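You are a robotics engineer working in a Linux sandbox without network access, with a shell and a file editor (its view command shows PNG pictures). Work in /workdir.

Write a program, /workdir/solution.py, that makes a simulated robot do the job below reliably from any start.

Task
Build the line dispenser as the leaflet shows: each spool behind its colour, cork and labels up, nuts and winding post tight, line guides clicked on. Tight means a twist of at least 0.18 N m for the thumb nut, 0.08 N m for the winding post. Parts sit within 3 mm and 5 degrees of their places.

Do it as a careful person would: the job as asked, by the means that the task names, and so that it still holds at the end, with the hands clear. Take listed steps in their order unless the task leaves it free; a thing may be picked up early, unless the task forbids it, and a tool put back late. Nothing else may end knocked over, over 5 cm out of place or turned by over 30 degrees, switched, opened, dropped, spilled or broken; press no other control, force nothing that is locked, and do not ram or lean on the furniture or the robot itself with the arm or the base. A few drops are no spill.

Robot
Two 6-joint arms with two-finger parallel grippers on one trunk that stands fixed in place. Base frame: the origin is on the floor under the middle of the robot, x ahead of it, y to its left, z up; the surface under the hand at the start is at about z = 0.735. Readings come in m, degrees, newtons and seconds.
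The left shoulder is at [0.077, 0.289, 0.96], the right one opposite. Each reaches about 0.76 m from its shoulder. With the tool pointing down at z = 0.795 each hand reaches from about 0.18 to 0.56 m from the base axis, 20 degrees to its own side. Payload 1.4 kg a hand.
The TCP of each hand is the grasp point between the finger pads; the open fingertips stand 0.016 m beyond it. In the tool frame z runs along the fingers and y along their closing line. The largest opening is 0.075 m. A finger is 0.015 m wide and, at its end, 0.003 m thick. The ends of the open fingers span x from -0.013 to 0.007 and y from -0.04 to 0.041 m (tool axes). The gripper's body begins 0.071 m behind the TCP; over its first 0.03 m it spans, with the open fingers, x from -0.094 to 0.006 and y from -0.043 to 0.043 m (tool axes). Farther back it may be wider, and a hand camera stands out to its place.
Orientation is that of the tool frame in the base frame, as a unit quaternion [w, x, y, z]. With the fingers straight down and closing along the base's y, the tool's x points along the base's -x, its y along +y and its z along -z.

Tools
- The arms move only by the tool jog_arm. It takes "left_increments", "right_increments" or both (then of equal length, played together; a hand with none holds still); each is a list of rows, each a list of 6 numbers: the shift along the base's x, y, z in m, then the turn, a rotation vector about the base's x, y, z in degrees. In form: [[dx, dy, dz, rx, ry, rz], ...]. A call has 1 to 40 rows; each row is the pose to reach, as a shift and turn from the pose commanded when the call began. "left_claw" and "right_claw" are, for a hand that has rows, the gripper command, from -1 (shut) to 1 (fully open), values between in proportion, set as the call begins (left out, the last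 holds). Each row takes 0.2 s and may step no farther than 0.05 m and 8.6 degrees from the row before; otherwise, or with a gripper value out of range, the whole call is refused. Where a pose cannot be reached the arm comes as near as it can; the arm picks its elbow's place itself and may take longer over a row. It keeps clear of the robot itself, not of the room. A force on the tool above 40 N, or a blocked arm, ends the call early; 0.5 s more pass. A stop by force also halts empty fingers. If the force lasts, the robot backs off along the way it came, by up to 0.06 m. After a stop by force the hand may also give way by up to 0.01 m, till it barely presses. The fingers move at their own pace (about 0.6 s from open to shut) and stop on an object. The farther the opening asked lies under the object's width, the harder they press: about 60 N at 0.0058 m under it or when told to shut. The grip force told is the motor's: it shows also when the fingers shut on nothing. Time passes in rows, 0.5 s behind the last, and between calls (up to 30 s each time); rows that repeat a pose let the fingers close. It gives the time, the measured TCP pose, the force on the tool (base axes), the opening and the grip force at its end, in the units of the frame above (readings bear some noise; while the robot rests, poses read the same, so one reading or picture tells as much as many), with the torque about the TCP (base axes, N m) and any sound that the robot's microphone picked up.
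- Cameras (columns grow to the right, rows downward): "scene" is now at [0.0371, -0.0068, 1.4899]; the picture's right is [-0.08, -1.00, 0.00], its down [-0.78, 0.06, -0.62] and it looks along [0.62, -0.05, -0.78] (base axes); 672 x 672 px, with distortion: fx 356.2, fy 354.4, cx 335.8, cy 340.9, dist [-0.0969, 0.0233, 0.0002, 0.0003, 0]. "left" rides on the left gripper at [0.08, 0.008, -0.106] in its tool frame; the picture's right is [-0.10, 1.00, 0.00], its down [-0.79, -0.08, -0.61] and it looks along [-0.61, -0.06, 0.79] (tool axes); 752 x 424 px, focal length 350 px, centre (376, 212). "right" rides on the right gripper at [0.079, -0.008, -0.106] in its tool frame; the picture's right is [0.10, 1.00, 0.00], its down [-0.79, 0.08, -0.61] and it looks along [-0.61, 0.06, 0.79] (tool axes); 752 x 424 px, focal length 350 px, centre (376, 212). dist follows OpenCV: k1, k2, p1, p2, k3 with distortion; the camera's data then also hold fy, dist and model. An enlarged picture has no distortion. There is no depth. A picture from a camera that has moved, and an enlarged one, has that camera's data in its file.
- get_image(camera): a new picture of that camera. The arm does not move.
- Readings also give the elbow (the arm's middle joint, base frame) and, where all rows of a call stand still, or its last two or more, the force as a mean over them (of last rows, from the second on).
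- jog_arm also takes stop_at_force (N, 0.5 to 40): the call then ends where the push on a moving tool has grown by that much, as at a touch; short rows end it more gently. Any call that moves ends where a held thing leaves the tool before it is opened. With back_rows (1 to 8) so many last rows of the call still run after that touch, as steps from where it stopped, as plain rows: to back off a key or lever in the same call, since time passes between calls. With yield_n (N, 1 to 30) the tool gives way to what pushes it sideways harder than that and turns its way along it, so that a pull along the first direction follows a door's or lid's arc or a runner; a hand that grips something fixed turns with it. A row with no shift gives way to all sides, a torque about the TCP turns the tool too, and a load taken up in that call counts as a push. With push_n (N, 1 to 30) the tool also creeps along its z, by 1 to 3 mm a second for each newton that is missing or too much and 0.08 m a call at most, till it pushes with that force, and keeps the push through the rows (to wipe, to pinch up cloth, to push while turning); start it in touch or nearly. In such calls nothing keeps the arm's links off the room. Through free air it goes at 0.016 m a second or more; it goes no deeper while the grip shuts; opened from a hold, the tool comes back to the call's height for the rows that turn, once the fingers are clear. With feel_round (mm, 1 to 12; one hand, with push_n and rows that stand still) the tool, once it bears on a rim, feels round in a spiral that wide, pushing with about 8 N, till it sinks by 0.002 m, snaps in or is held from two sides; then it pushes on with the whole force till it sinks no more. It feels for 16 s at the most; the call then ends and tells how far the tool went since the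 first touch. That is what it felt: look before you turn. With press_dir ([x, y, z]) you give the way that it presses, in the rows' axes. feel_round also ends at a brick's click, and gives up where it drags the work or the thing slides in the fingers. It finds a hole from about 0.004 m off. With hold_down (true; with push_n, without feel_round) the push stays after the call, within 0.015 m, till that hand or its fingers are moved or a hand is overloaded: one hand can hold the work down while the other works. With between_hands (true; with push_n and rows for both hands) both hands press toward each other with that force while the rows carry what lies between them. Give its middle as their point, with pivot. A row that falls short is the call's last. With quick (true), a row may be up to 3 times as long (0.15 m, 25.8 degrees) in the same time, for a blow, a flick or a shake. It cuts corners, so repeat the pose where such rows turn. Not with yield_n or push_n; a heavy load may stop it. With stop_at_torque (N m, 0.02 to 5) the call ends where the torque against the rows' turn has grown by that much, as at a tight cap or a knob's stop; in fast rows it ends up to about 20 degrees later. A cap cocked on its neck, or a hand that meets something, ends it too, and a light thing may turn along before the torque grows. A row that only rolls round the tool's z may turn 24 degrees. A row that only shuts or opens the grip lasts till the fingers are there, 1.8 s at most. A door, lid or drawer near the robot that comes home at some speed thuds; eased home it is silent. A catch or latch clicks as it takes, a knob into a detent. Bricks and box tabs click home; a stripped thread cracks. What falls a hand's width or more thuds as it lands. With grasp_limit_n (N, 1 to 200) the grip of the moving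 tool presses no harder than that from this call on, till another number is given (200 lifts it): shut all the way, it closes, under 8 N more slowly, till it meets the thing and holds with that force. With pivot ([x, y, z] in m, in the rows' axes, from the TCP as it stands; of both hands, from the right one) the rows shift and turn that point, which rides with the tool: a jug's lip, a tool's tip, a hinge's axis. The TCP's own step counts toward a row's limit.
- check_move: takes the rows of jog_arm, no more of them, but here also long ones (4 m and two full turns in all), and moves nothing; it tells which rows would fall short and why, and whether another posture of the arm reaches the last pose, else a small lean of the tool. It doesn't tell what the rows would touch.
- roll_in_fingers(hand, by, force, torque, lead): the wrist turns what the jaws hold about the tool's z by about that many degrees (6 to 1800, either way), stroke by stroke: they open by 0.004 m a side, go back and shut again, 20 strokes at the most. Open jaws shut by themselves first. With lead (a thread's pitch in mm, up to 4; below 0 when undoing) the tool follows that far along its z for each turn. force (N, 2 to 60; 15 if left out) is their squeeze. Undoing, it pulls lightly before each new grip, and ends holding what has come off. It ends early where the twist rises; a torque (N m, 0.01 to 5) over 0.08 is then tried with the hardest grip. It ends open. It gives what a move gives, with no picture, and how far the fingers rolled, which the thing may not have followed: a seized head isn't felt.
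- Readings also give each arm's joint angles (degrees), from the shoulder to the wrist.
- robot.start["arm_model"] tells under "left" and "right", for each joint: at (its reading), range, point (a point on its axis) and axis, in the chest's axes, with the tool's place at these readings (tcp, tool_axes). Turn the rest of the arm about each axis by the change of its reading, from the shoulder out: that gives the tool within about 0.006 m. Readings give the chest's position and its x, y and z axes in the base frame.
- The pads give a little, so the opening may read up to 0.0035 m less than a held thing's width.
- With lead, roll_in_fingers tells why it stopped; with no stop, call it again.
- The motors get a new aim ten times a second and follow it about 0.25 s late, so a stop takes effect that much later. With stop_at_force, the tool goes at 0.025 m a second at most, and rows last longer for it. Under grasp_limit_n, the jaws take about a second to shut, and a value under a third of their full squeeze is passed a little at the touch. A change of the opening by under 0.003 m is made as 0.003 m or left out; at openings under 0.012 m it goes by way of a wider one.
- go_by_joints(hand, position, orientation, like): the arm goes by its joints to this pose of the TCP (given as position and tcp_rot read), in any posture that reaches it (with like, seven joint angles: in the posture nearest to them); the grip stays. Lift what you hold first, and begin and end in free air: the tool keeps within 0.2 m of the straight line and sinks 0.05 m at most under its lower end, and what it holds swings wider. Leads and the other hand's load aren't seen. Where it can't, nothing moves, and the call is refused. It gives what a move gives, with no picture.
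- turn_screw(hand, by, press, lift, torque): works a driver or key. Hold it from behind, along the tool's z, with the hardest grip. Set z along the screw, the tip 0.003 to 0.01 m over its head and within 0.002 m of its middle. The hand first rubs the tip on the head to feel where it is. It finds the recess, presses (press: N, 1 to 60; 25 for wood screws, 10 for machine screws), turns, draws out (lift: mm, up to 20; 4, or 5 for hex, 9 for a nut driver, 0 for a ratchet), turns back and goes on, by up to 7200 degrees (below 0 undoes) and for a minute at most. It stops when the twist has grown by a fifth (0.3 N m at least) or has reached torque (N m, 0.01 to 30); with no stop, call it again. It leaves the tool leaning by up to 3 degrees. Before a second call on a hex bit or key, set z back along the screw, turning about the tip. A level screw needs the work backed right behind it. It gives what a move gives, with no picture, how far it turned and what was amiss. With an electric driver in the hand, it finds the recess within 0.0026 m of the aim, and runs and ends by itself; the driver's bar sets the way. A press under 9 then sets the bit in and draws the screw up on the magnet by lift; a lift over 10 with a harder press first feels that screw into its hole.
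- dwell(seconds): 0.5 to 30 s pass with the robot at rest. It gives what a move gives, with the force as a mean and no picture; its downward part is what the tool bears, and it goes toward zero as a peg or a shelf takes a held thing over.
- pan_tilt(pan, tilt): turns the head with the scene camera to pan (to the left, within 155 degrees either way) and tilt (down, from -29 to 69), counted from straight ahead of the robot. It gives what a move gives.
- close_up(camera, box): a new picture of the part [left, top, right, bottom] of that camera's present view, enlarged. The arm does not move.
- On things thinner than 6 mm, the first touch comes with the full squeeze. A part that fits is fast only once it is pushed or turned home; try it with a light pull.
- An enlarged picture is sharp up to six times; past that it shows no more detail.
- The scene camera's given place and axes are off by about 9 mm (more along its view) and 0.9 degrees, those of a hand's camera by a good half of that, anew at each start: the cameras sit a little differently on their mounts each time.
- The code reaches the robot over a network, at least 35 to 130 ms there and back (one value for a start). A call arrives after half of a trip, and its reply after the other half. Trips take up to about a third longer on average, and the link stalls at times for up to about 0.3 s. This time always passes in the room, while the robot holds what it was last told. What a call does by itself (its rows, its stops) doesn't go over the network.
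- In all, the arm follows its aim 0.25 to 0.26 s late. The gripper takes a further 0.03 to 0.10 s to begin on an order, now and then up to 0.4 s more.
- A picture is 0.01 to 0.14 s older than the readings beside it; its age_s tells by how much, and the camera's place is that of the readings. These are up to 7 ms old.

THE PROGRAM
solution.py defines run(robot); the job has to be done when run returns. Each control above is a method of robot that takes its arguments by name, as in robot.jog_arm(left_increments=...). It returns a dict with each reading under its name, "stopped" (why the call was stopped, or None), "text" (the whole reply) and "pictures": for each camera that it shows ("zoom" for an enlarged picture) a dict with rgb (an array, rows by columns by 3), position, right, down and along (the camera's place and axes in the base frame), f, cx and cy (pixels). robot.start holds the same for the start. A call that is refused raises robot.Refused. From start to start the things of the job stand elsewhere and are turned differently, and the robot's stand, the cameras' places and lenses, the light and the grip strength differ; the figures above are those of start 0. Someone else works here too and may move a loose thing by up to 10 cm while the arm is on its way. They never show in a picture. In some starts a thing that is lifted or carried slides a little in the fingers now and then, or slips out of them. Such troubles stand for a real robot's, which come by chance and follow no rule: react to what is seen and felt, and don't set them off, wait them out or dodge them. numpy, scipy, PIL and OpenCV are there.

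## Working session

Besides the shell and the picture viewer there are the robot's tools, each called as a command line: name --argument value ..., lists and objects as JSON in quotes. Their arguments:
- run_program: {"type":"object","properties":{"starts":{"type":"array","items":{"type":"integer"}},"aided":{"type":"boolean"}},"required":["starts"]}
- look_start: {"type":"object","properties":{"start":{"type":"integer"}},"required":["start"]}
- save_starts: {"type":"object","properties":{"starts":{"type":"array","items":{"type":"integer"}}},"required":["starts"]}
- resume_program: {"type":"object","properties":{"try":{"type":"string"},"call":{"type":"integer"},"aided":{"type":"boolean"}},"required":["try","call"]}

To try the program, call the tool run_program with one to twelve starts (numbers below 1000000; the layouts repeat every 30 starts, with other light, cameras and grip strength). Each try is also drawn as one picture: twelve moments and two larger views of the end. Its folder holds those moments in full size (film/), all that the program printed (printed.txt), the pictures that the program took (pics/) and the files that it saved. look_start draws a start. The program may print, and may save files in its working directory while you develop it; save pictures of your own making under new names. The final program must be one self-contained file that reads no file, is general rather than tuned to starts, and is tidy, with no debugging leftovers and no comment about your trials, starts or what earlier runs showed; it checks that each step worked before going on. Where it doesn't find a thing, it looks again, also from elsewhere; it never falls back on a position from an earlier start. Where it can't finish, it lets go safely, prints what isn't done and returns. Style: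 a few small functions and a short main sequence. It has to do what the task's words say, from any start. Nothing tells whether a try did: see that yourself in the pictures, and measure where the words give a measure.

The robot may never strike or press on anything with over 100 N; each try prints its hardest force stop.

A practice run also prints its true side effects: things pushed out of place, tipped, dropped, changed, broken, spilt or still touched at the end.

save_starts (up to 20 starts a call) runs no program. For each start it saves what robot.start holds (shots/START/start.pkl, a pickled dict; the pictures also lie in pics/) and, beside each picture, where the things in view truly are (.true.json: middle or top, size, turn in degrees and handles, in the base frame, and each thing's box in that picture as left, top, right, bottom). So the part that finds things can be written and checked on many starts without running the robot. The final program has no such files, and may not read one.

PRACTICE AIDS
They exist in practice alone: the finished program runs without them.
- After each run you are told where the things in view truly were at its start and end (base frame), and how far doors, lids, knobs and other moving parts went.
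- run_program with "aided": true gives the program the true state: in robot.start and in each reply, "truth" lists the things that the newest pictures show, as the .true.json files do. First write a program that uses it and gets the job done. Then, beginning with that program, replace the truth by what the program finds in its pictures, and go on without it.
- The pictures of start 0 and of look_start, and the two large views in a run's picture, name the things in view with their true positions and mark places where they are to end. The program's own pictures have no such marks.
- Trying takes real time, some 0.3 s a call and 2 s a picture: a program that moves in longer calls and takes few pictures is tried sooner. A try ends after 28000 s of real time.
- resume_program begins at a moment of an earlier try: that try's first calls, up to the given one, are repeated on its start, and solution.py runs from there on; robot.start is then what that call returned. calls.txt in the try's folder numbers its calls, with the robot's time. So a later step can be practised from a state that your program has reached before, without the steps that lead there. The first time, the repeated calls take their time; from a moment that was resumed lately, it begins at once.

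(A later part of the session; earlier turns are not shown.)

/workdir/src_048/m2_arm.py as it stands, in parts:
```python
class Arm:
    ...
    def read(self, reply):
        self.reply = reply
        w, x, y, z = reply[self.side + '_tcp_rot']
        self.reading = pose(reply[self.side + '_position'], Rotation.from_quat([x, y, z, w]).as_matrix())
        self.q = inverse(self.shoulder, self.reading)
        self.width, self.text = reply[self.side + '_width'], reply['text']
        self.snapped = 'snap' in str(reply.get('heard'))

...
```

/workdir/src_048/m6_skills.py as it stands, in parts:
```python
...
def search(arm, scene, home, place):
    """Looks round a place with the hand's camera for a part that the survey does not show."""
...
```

```bash
cd /workdir; python - <<'E'
import re,glob
def show(run,pred,n=40):
    segs=open(f'runs/{run}/notes.txt').read().split('---- mark ')
    for s in segs[1:]:
        if pred(s): print(run,'mark',"\n".join(l[:150] for l in s.split('\n')[:n]))
show('050_start447',lambda s:'MOVE rake' in s or 'MOVE examine' in s and 'spool' in s,22)
E
grep -n "MOVE\|SCENE\|EXAMINED\|LIES" runs/050_start452/notes.txt | sed -n 20,62p | cut -c1-130
```

```text
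050_start447 mark 279
SCENE -0.44 [333. -48.] 92.0 9 of 9 offset [ 21.05 -15.89   0.  ] t=446.9 call=282 pics=79
MOVE rake left spool yellow [752. 430.] 0 48 90 [-0.09 -0.02 -0.  ]
spool score 0.89 78 moved [ 2.84 -0.61 11.89] [ 0.75 -0.77  0.02]
spool score 0.77 81 moved [-0.41  0.88  0.43] [0.53 0.14 0.07]
  off [ 2.4  -1.04  5.38] [-0.12 -0.24 -0.1 ]
spool score 0.67 83 moved [ 0.04 -0.18  0.45] [ 0.47 -0.06 -0.16]
  off [-0.93 -1.06 -3.18] [-0.11  0.27 -0.22]
  rake [-19.69  -3.9    0.71] 65.95 -0.0208 48.67 
  rake [-39.68  -6.2    0.61] 74.87 -0.0208 48.28 
  rake [-60.27  -8.4    0.52] 83.02 -0.0208 47.93 
  rake [-82.36 -10.01   0.43] 90.65 -0.0208 47.41 
  rake [-120.43  -13.61  -26.24] 98.63 -0.0208 42.36 

050_start447 mark 297
SCENE -0.44 [333. -48.] 92.0 8 of 9 offset [ 22.28 -15.85   0.  ] t=481.3 call=300 pics=84
MOVE examine left spool yellow [675.68 437.74] 0
  face spool 0.2 1.0
  face spool 0.2 1.0
  face spool 0.2 1.0
  face spool 0.2 1.0
  face spool 0.2 1.0
  face spool 0.2 1.0
  face spool 0.2 1.0
  face spool 0.2 1.0
  face spool 0.2 1.0
  face spool 0.19 1.0
  face spool 0.2 1.0
  face spool 0.2 1.0
  face spool 0.15 1.0
  face spool 0.15 1.0
  face spool 0.33 1.0
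  face spool 0.33 1.0
  face spool 0.33 1.0
  face spool 0.32 1.0
  face spool 0.25 1.0
050_start447 mark 330
SCENE -0.44 [333. -48.] 92.0 9 of 9 offset [ 21.84 -14.06   0.  ] t=551.9 call=333 pics=93
MOVE examine left spool yellow [482. 294.] 0
  face spool 0.23 1.0
  face spool 0.23 1.0
  face spool 0.2 1.0
  face spool 0.2 1.0
  face spool 0.22 1.0
  face spool 0.26 1.0
  face spool 0.26 1.0
  face spool 0.23 1.0
  face spool 0.24 1.0
  face spool 0.24 1.0
  face spool 0.25 1.0
  face spool 0.25 1.0
  face spool 0.25 1.0
  face spool 0.25 1.0
  face spool 0.25 1.0
  face spool 0.25 1.0
  face spool 0.26 0.99
  face spool 0.25 1.0
  face spool 0.25 1.0
161:MOVE mount left spool blue [575. 320.] 2 tilt 15 spool blue [-92.  28.] -150
188:SCENE -0.44 [369. 174.] 116.0 9 of 9 offset [-6.1  -4.38 -0.  ] t=400.9 call=251 pics=75
189:MOVE shift_part left spool yellow [655. 377.] 7 tilt 32 to [480. 260.]
202:SCENE -0.44 [372. 174.] 116.0 9 of 9 offset [-4.27 -4.86 -0.  ] t=450.2 call=278 pics=80
203:MOVE mount left spool yellow [488. 257.] -6 tilt 0 spool yellow [-12.  28.] 177
227:SCENE -0.44 [369. 174.] 116.0 8 of 8 offset [-6.27 -3.97 -0.  ] t=493.6 call=307 pics=90
228:MOVE mount left spool brown [473. 359.] 8 tilt 0 spool brown [68. 28.] -173
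252:SCENE -0.44 [369. 174.] 116.0 7 of 7 offset [-7.01 -3.51 -0.  ] t=536.1 call=336 pics=100
253:MOVE mount right nut  [ 557. -189.] 13 tilt 15 nut blue [-92.  28.] -67
279:SCENE -0.44 [366. 171.] 116.0 5 of 6 offset [-9.31 -6.82 -0.  ] t=588.7 call=370 pics=112
280:MOVE tighten left nut blue [-92.  28.] 0
303:SCENE -0.44 [363. 174.] 116.0 5 of 6 offset [-12.75  -4.14  -0.  ] t=807.8 call=479 pics=121
304:MOVE examine right post  [ 547.79 -188.49] 0
305:LIES post tipped by 20 degrees 0.32 7.05 -158.61
306:EXAMINED None 
308:SCENE -0.44 [363. 174.] 116.0 5 of 6 offset [-12.75  -4.14  -0.  ] t=821.1 call=486 pics=125
309:MOVE examine left post  [321.84 734.27] 0
310:LIES post tipped by 70 degrees 0.2 5.22 -10.47
311:EXAMINED None 
313:SCENE -0.44 [363. 174.] 116.0 5 of 6 offset [-12.75  -4.14  -0.  ] t=833.0 call=493 pics=129
314:MOVE examine left post  [297.82 700.36] 0
315:LIES post tipped by 110 degrees 0.15 4.5 167.02
316:EXAMINED None 
318:SCENE -0.44 [363. 174.] 116.0 5 of 6 offset [-12.75  -4.14  -0.  ] t=845.3 call=500 pics=133
319:MOVE examine right post  [ 468. -170.] 0
320:LIES post tipped by 20 degrees 0.54 12.7 28.11
321:EXAMINED post tipped by 20 degrees 
323:SCENE -0.44 [363. 174.] 116.0 6 of 6 offset [-12.75  -4.14  -0.  ] t=861.7 call=507 pics=137
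324:MOVE shift_part right nut  [ 579. -127.] -2 tilt 26 to [380. -60.]
337:SCENE -0.44 [366. 171.] 116.0 6 of 6 offset [-10.83  -7.53  -0.  ] t=903.7 call=530 pics=142
338:MOVE mount left nut  [382. -63.] 17 tilt 0 nut yellow [-12.  28.] -144
366:SCENE -0.44 [366. 171.] 116.0 5 of 5 offset [-10.57  -6.09  -0.  ] t=986.5 call=567 pics=153
367:MOVE tighten left nut yellow [-12.  28.] 0
390:SCENE -0.44 [363. 177.] 116.0 5 of 5 offset [-12.11  -3.25  -0.  ] t=1201.6 call=676 pics=162
391:MOVE shift_part right nut  [610. -63.] 43 tilt 37 to [380. -60.]
406:SCENE -0.44 [366. 171.] 116.0 5 of 5 offset [-11.69  -6.27  -0.  ] t=1247.3 call=702 pics=168
407:MOVE mount left nut  [378. -60.] 16 tilt 0 nut brown [68. 28.] -134
438:SCENE -0.44 [366. 171.] 116.0 4 of 5 offset [-11.69  -6.27  -0.  ] t=1315.7 call=742 pics=179
439:MOVE inspect left nut brown [68. 28.] 0
445:SCENE -0.44 [363. 174.] 116.0 4 of 4 offset [-12.31  -3.45  -0.  ] t=1327.7 call=751 pics=184
446:MOVE tighten left nut brown [68. 28.] 0
469:SCENE -0.44 [366. 177.] 116.0 4 of 4 offset [-11.32  -1.95  -0.  ] t=1541.3 call=860 pics=193
470:MOVE shift_part right guide  [ 485.63 -118.63] -110 tilt 0 to [380. -60.]
```

```bash
cd /workdir; python - <<'E'
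import re,glob,numpy as np,collections
R=collections.defaultdict(list)
for d in sorted(glob.glob('runs/04[38]*')+glob.glob('runs/050*')):
    for s in open(d+'/notes.txt').read().split('---- mark '):
        m=re.search(r'MOVE (mount|tighten|inspect) \w+ (\w+)',s)
        if m:
            for z in re.findall(r'sits \[ *\S+ +\S+ +([^\] ]+)',s): R[m[2],m[1]].append(float(z))
for k,v in sorted(R.items()): print(k,len(v),np.percentile(v,[0,5,25,50,75,95,100]).round(1))
E
```

```text
('disc', 'mount') 84 [-0.5 -0.2  0.3  0.7  1.   1.8  2.6]
('guide', 'inspect') 1 [-3. -3. -3. -3. -3. -3. -3.]
('guide', 'mount') 80 [-3.4 -3.  -2.2 -1.4 -0.7  0.1  0.8]
('nut', 'inspect') 1 [11. 11. 11. 11. 11. 11. 11.]
('nut', 'mount') 81 [ 6.3  6.8  7.2  7.6  8.1  9.  11.1]
('nut', 'tighten') 81 [-3.4 -1.4 -0.5  0.1  0.8  1.6  2.9]
('post', 'inspect') 2 [3.8 3.9 4.1 4.4 4.8 5.  5.1]
('post', 'mount') 27 [-1.6 -0.1  2.8  4.   5.1  6.2  6.6]
('post', 'tighten') 28 [-0.7 -0.5  1.4  2.1  2.9  4.1  4.9]
('spool', 'mount') 82 [-1.  -0.4  0.1  0.4  0.8  1.7  3.2]
```

```bash
cd /workdir; ls; wc -l src/*.py; diff <(cd src; cat m5_plan.py) <(cat src_048/m5_plan.py) | head -80
```

```text
__pycache__
dev
dump.py
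dump2.py
final_v1.py
pics
runs
shots
solution.py
src
src_030
src_032
src_033
src_036
src_039
src_041
src_045
src_048
start0
    65 src/dbg.py
   145 src/m0_head.py
    40 src/m1_kin.py
   201 src/m2_arm.py
   308 src/m3_vision.py
   226 src/m4_survey.py
   326 src/m5_plan.py
   461 src/m6_skills.py
   106 src/m7_main.py
    14 src/mk.py
    25 src/x1.py
    32 src/x2.py
    32 src/x3.py
    43 src/x4.py
    11 src/x5.py
     7 src/xdrop.py
  2042 total
12,13d11
< LANDMARKS = np.vstack([rectangle(-BASE_HALF, BASE_HALF, .01)[0]] + [
<     rectangle((x - LABEL_HALF, LABEL_Y[0]), (x + LABEL_HALF, LABEL_Y[1]), .005)[0] for x in SLOTS.values()])
103,109d100
< def blindness(arm, base, hand):
<     """From 0 to 1: how little of the base's rim and labels the camera sees past the fingers from this pose."""
<     u, v = (arm.camera.pixels(apply(inv(hand) @ base, LANDMARKS)) - arm.camera.centre).T / arm.camera.f
<     seen = (abs(u) < 1.05) & (abs(v) < .59) & (v < .6 * abs(u) - .12)
<     return max(0, 1 - seen.sum() / 50)
< 
< 
131,132d121
<             if pin:
<                 cost += 3 * blindness(arm, scene.base, raised(hand, size.pin - size.seat + .006))
```

```bash
cd /workdir/src; cat m5_plan.py
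```

```text
# ---------------------------------------------------------------- planning

# A move that could be made. blockers: loose parts in its way. zone: the points that it needs free.
Move = namedtuple('Move', 'cost skill details blockers zone')
# A way to hold a part: the hand's pose in the frame of the part, and the part's pose.
Hold = namedtuple('Hold', 'cost grip pose blockers zone')
UPRIGHT_REACH = .21, .445         # how near to its shoulder and how far a hand can work upright
TILTS = (0, 10, -10, -20, 20, 26, 32, 37, 42)
FLATTEST = 68                     # the tilt up to which only the fingertip touches what it draws along
FINGER_END = np.array([[.007, 0, .016], [-.013, 0, .016]])
LANDMARKS = np.vstack([rectangle(-BASE_HALF, BASE_HALF, .01)[0]] + [
    rectangle((x - LABEL_HALF, LABEL_Y[0]), (x + LABEL_HALF, LABEL_Y[1]), .005)[0] for x in SLOTS.values()])
NOWHERE = np.zeros((0, 3))
TRAILING = .08          # the base turns about its middle as if its weight lay this far out


def cheapest(options):
    return min(filter(None, options), key=lambda option: option.cost, default=None)


@lru_cache
def gripper(opening):
    """Points on the fingers, the gripper's body, its camera and the wrist, in the tool frame."""
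    fingers = [[x, side * (opening / 2 + y), .016 - .081 * t]
               for t in np.linspace(0, 1, 9) for side in (-1, 1) for y in (0, .003 + .023 * t)
               for x in np.linspace(-.013 - .081 * t, .007, int(3 + 8 * t))]
    heels = grid([-.094], (-opening / 2 - .01, opening / 2 + .01), [-.042])
    body = grid(np.linspace(-.094, .006, 9), np.linspace(-.043, .043, 8), (-.071, -.101))
    box = np.linspace(-1, 1, 5)
    camera = grid(box, box, box) * [.024, .03, .024] @ rot([0, 37, 0]) + [.08, 0, -.106]
    wrist = grid((-.03, .03), (-.03, .03)) - TCP
    return np.vstack([fingers, heels, body, camera, wrist])


def opening_for(kind):
    return min(.075, KINDS[kind].width + .02)


def girth(kind, grip):
    """How wide a part is between the pads."""
    return GUIDE_BODY[1] if kind == 'guide' and abs(grip[1, 1]) > .7 else KINDS[kind].width


def grip_on(kind, tilt=0, yaw=0):
    """The hand's pose in the frame of a part that it holds between its pads."""
    R = facing(yaw, tilt)
    height = KINDS[kind].hold - min(FINGER_END @ R[2])
    contact = .014 if 'spool' in kind else .005 if 'disc' in kind else .008       # from the fingertips
    return pose((R @ [.002, 0, contact - .016]) * [1, 1, 0] + UP * height, R)


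@lru_cache
def hull(kind):
    """Points round the rims of a part."""
    if kind in FALLS:
        return apply(lie(kind), hull(FALLS[kind].kind))
    profile = np.divide(PROFILES[kind], 1e3)
    return np.vstack([rot(UP * a) @ [radius, 0, z] for a in range(0, 360, 45) for radius, z in profile])


def tipping(kind, tilt, yaw, angle):
    """A grip for raising a part's end toward x by this angle, and the part's pose when it has been."""
    grip, tipped = grip_on(kind, tilt, yaw), pose(0, rot([0, -angle, 0]))
    tipped[2, 3] = -apply(tipped, hull(kind))[:, 2].min()
    lack = max(0, .003 - apply(tipped @ grip, FINGER_END)[:, 2].min())
    return pose(lack * tipped[2, :3] * [1, 1, 0]) @ grip, tipped


def headroom(points, parts):
    """By how much the points have to be raised to pass well over the table and over the parts near them."""
    floor = np.full(len(points), TABLE + .03)
    for part in parts:
        width, height = KINDS[part.kind][:2]
        near = norm(points[:, :2] - part.pose[:2, 3], axis=1) < width / 2 + .02
        floor[near] = np.maximum(floor[near], part.pose[2, 3] + height + .02)
    return np.max(floor - points[:, 2])


def gaps(points, parts):
    """How near the points come to each part, from the side or from above."""
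    sizes = np.reshape([KINDS[part.kind][:2] for part in parts], (-1, 2))
    d = points[:, None] - np.reshape([part.pose[:3, 3] for part in parts], (-1, 3))
    return np.maximum(norm(d[..., :2], axis=-1) - sizes[:, 0] / 2, d[..., 2] - sizes[:, 1]).min(0, initial=1)


def crowding(scene, points, own, fixed=None):
    """What it costs to have the gripper at these points, and the loose parts that are in its way."""
    if points[:, 0].min() < TRUNK:
        return np.inf, []
    points = points[points[:, 2] < .83]
    floor = np.where(off_base(scene.base, points) < .003, BASE_TOP, TABLE)
    floor[(scene.room(points) < .005) & (norm(points - own[:3, 3], axis=1) > .07)] = TABLE + .025
    fixed, loose = ([part for part in parts if norm(part.pose[:3, 3] - own[:3, 3]) > .002]
                    for parts in (scene.fixtures() if fixed is None else fixed, scene.parts))
    near_fixed, near_loose = gaps(points, fixed), gaps(points, loose)
    if np.any(points[:, 2] < floor) or np.any(near_fixed < .001):
        return np.inf, []
    blockers = [part for part, gap in zip(loose, near_loose) if gap < .004]
    return np.sum(np.clip(1 - np.r_[near_fixed, near_loose] / .015, 0, 1)) + 3 * len(blockers), blockers


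def blindness(arm, base, hand):
    """From 0 to 1: how little of the base's rim and labels the camera sees past the fingers from this pose."""
    u, v = (arm.camera.pixels(apply(inv(hand) @ base, LANDMARKS)) - arm.camera.centre).T / arm.camera.f
    seen = (abs(u) < 1.05) & (abs(v) < .59) & (v < .6 * abs(u) - .12)
    return max(0, 1 - seen.sum() / 50)


def best_hold(arm, scene, kind, T, grip, pin=False, free=False):
    """The best of the ways in which the hand can be round a part at T, loose or on its pin, or None.

    With free, the part may be turned any way.
    """
    azimuth, size, across = arm.azimuth(T), KINDS[kind], heading(-grip[:3, 0])
    shape = gripper(girth(kind, grip) + .008 if pin else opening_for(kind))
    margin = pose(rot(UP * azimuth) @ [scene.reserve, 0, max(.03, size.pin - size.seat + .006 if pin else 0)])
    yaws = azimuth - across + np.array([0, 20, -20, 40, -40, 65, -65, 90, -90]) if free or kind in ROUND \
        else heading(T[:3, 0]) + np.array([0, 180] if kind == 'guide' else [0])
    holds = []
    for yaw in yaws:
        hand = upright(T[:3, 3], yaw) @ grip
        slack = arm.slack(margin @ hand)
        if slack > 0 and arm.slack(hand) > 0:
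            points = apply(hand, shape)
            cost, blockers = crowding(scene, points, T)
            if norm(points[:, :2] - arm.other.hand[:2, 3], axis=1).min() < .125:
                continue
            cost += 4 * np.arccos(min(1, -grip[2, 2])) + abs(wrap(yaw + across - azimuth)) / 150 \
                + max(0, 1 - slack / 8) + scene.whim * np.random.random()
            if pin:
                cost += 3 * blindness(arm, scene.base, raised(hand, size.pin - size.seat + .006))
            if cost < np.inf:
                holds.append(Hold(cost, grip, upright(T[:3, 3], yaw), blockers, points[points[:, 2] < .8]))
    return cheapest(holds)


def holds_on(arms, scene, part, tilts):
    """Every arm and manner of grip that can take the part, with the best hold of that manner."""
    for arm in arms:
        for tilt in tilts:
            for across in (0,) if part.kind in ROUND else (0, 90) if part.kind == 'guide' else (0, 180):
                hold = best_hold(arm, scene, part.kind, part.pose, grip_on(part.kind, tilt, across))
                if hold:
                    yield arm, hold


def plan_mounting(arms, scene, part, home):
    """Taking the part straight to its home, which is given in the frame of the base."""
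    moves = []
    for arm, source in holds_on(arms, scene, part, (0, 5, 10, 15)):
        target = best_hold(arm, scene, part.kind, scene.base @ home.pose, source.grip, pin=True)
        if target:
            moves.append(Move(source.cost + target.cost, mount,
                              (arm, part._replace(pose=source.pose), source.grip,
                               home._replace(pose=inv(scene.base) @ target.pose)),
                              source.blockers + target.blockers, np.vstack([source.zone, target.zone])))
    return cheapest(moves)


def free_spots(scene, part, zone):
    """Places on the bare table for the part, those that are near it, roomy and handy for an arm first."""
    spots = FIELD[::5, ::5].reshape(-1, 3)
    reach = norm((spots[:, None] - SHOULDERS)[..., :2], axis=-1).min(1)
    taken = np.vstack([zone] + [other.pose[:3, 3] for other in scene.parts])
    room = np.min([scene.room(spots), off_base(scene.base, spots), spots[:, 0] - TRUNK - .02,
                   KDTree(taken[:, :2]).query(spots[:, :2])[0] - .02], 0)
    cost = norm(spots - part.pose[:3, 3], axis=1) + 6 * np.maximum(0, .065 - room) \
        + 3 * np.maximum(0, reach - .42) + 4 * np.maximum(0, TRUNK + .12 - spots[:, 0])
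    order = np.argsort(cost)
    return spots[order[((room > KINDS[part.kind].width / 2 + .022) & (abs(reach - .36) < .12))[order]]]


def plan_shifting(arms, scene, part, zone=NOWHERE, then=None):
    """Setting the part down outside the zone; with then, where that finds a move for it."""
    for arm, source in sorted(holds_on(arms, scene, part, TILTS), key=lambda entry: entry[1].cost)[:4]:
        for spot in free_spots(scene, part, zone):
            for turn in (0,) if part.kind in ROUND else (0, 45, -45, 90, -90, 180):
                T = upright(spot, arm.azimuth(pose(spot)) + turn)
                target = best_hold(arm, scene, part.kind, T, source.grip)
                if target and not target.blockers and (not then or then(part._replace(pose=target.pose))):
                    return Move(source.cost + 3, shift_part, (arm, part._replace(pose=source.pose), source.grip,
                                                              target.pose), source.blockers, source.zone)
    return None


def plan_righting(arms, scene, part):
    """Turning a fallen part upright, or an overturned one onto its rim; a few degrees it falls by itself."""
    tip, spots, moves = FALLS[part.kind].tip, free_spots(scene, part, NOWHERE)[::3], []
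    needed = tip if tip <= 110 else tip - 90
    for arm, angle, sign in product(arms, (needed, needed - 7, needed - 14), (1, -1)):
        for lean in {42, 36} if angle > 55 else {0, angle // 2, min(angle, 40)}:
            grip, tipped = tipping(part.kind, sign * lean, 180 * (sign > 0), angle)
            source = angle - lean < 56 and best_hold(arm, scene, part.kind, part.pose, grip)
            targets = (best_hold(arm, scene, part.kind, pose(spot), tipped @ grip, free=True) for spot in spots)
            target = source and next((hold for hold in targets if hold and not hold.blockers), None)
            if target:
                cost = source.cost + target.cost + (needed - angle) / 4 + 5 * norm((target.pose - part.pose)[:2, 3])
                moves.append(Move(cost + 10, turn_up, (arm, part._replace(pose=source.pose), grip,
                                                       target.pose @ tipped), source.blockers, source.zone))
    return cheapest(moves)


def rake_on(arm, part, tilt, roll):
    """The pose of the shut hand with its tip on the middle of a part's top."""
    R = facing(arm.azimuth(part.pose), tilt) @ rot(UP * roll)
    return pose(apply(part.pose, UP * KINDS[part.kind].height) - R @ [-.003, .005 * np.sin(np.radians(roll)), .015], R)


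def plan_raking(arms, scene, part):
    """Drawing a part that can't be gripped with a fingertip: a far one nearer, a flat one toward more room."""
    arm, at, moves = min(arms, key=lambda arm: arm.radius(part.pose)), part.pose[:3, 3], []
    if arm.radius(part.pose) > .6:
        pull = rot(UP * arm.azimuth(part.pose))[:, 0] * min(-.03, .615 - arm.radius(part.pose))
        tilts, rolls = range(FLATTEST, 47, -4), (90, -90)
    elif part.kind in ('guide', 'post'):
        return None
    else:
        others = [other for other in scene.fixtures() + scene.parts if norm(other.pose[:3, 3] - at) > .002]

        def room(pull):
            way = at + np.outer((.4, .7, 1), pull)
            walls = np.minimum(abs(scene.room(way)), abs(off_base(scene.base, way)))
            return np.minimum(walls, gaps(way, others).min(initial=.05)).sum() + scene.whim * np.random.random() / 100

        pull = max((rot(UP * a)[:, 0] * .035 for a in range(0, 360, 20)), key=room)
        tilts, rolls = (-15, 10, 30, 48), range(-100, 101, 25)
    for tilt, roll in product(tilts, rolls):
        hand = rake_on(arm, part, tilt, roll)
        points = np.vstack([apply(hand, gripper(.004)) + pull * t for t in (0, .33, .67, 1)])
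        cost, blockers = crowding(scene, points, part.pose)
        cost += abs(tilt) / 15 + 8 + 20 * (arm.slack(pose(-.012 * unit(pull)) @ hand) < 0) * (FLATTEST - tilt)
        if cost < np.inf:
            moves.append(Move(cost, rake, (arm, part, tilt, roll, pull), blockers, points[points[:, 2] < .8]))
    return cheapest(moves)


def awkwardness(base, margin=0):
    """How far the pins of the base lie from where a hand can work upright, and how many hand-overs it takes."""
    pins = apply(base, [(x, y, 0) for y in (PEG_Y, SPINDLE_Y) for x in SLOTS.values()] + [(*STUD, 0)])
    reach = norm((pins[:, None] - SHOULDERS)[..., :2], axis=-1)
    beyond = np.max([UPRIGHT_REACH[0] - reach.min(1), reach.min(1) - UPRIGHT_REACH[1], TRUNK + .11 - pins[:, 0]], 0)
    far = np.r_[reach[3:6, 0] - .5, reach[3:6, 0] - .5, reach[3:6, 1] - .5, reach[[0, 1, 2, 6], 1] - .46]
    return np.maximum(0, beyond + margin), np.clip(far / .04, 0, 1).sum()


def drawn(base, handle, d):
    """The pose of the base after its point handle has been drawn by the short way d."""
    lever = base[:3, :3] @ handle
    turn = np.degrees(np.cross(lever, d)[2] / (TRAILING ** 2 + lever[:2] @ lever[:2]))
    base = upright(0, turn) @ base
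    return pose(apply(upright(0, -turn) @ base, handle) + d - base[:3, :3] @ handle, base[:3, :3])


def pulls(arm, scene, handle, hold, direction):
    """The hauls, longer and longer, that draw the base by this handle in one direction."""
    rim = np.vstack([rectangle(-BASE_HALF, BASE_HALF, .03)[0], grid((-1, 1), (-1, 1)) * [*BASE_HALF, 0]])
    at, least_room = apply(inv(scene.base), handle.pose[:3, 3]), min(.025, scene.room(apply(scene.base, rim)).min())
    loose = [part for part in scene.parts if off_base(scene.base, part.pose[:3, 3]) > 0]
    feet = np.reshape([part.pose[:3, 3] for part in loose], (-1, 3))
    margins = np.minimum([KINDS[part.kind].width / 2 + .025 for part in loose], off_base(scene.base, feet) - .002)
    base, zone, blocked = scene.base, [hold.zone], np.zeros(len(loose), bool)
    for length in np.arange(.02, .37, .02):
        base = drawn(base, at, .02 * direction)
        T = pose(apply(base, at))
        hand = upright(T[:3, 3], heading(hold.pose[:3, 0]) + arm.azimuth(T) - arm.azimuth(hold.pose)) @ hold.grip
        points = apply(hand, gripper(opening_for(handle.kind)))
        nearest, points = points[:, 0].min(), points[points[:, 2] < .82]
        fixed = [part._replace(pose=base @ inv(scene.base) @ part.pose) for part in scene.fixtures()
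                 if norm(part.pose[:2, 3] - handle.pose[:2, 3]) > .002]
        if scene.room(apply(base, rim)).min() < least_room or arm.slack(hand) < 0 or nearest < TRUNK \
                or gaps(points, fixed).min() < .004:
            return
        blocked = blocked | (off_base(base, feet) < margins) | (gaps(points, loose) < .006)
        zone.append(apply(base, rim))
        beyond, handovers = awkwardness(base, .012)
        yield Move(100 * beyond.sum() + handovers / 2 + blocked.sum() + hold.cost / 2 + length * 3 + 1, haul,
                   (arm, handle._replace(pose=hold.pose), hold.grip, np.clip(length, .03, .11) * direction),
                   [part for part, hit in zip(loose, blocked) if hit], np.vstack(zone))


def plan_hauling(arms, scene):
    """Drawing the base to a handier place, or None where it lies well enough."""
    beyond, handovers = awkwardness(scene.base, .012)
    needed = beyond.max() > .02
    if not needed and (scene.memory.mounted or handovers < 5):
        return None
    handles = {part.colour: part for part in scene.fixtures() if part.kind in ('spindle', 'spool', 'nut')}
    moves = []
    for arm in arms:
        for handle in handles.values():
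            hold = cheapest(hold for _, hold in holds_on([arm], scene, handle, TILTS[4:]))
            for angle in range(80, 281, 10) if hold else ():        # pushed away, the base would dig in
                moves += pulls(arm, scene, handle, hold, rot(UP * (arm.azimuth(handle.pose) + angle))[:, 0])
    best = cheapest(moves)
    return best if best and best.cost < 100 * beyond.sum() + handovers / 2 + 2 * needed else None


def plan(arms, scene, home):
    """The next move toward having a part in this home."""
    def direct(part):
        return plan_righting(arms, scene, part) if part.kind in FALLS else plan_mounting(arms, scene, part, home)

    parts = [part for part in scene.parts if sort_of(part) == sort_of(home)]
    stuck = [part for part in parts if part.kind in FALLS and scene.whim > 1 + 8 * np.random.random()]
    move = plan_hauling(arms, scene) or cheapest(plan_raking(arms, scene, part) for part in stuck) \
        or cheapest(map(direct, parts)) \
        or cheapest(plan_shifting(arms, scene, part, then=direct) for part in parts) \
        or cheapest(plan_raking(arms, scene, part) for part in parts)
    zone = NOWHERE
    for _ in range(4):
        if not move or not move.blockers:
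            break
        zone = np.vstack([zone, move.zone])
        move = cheapest(plan_shifting(arms, scene, part, zone) or plan_raking(arms, scene, part)
                        for part in move.blockers)
    if not move or move.blockers:
        raise Miss('there is no way to get at it')
    return move


def homes():
    """Where the parts belong on the base, in the order of the leaflet."""
    rows = ('disc', SPINDLE_Y), ('spool', SPINDLE_Y), ('nut', SPINDLE_Y), ('guide', PEG_Y)
    return [Part(kind, colour, pose([x, y, KINDS[kind].seat])) for kind, y in rows for colour, x in SLOTS.items()] \
        + [Part('post', '', pose([*STUD, 0]))]
```

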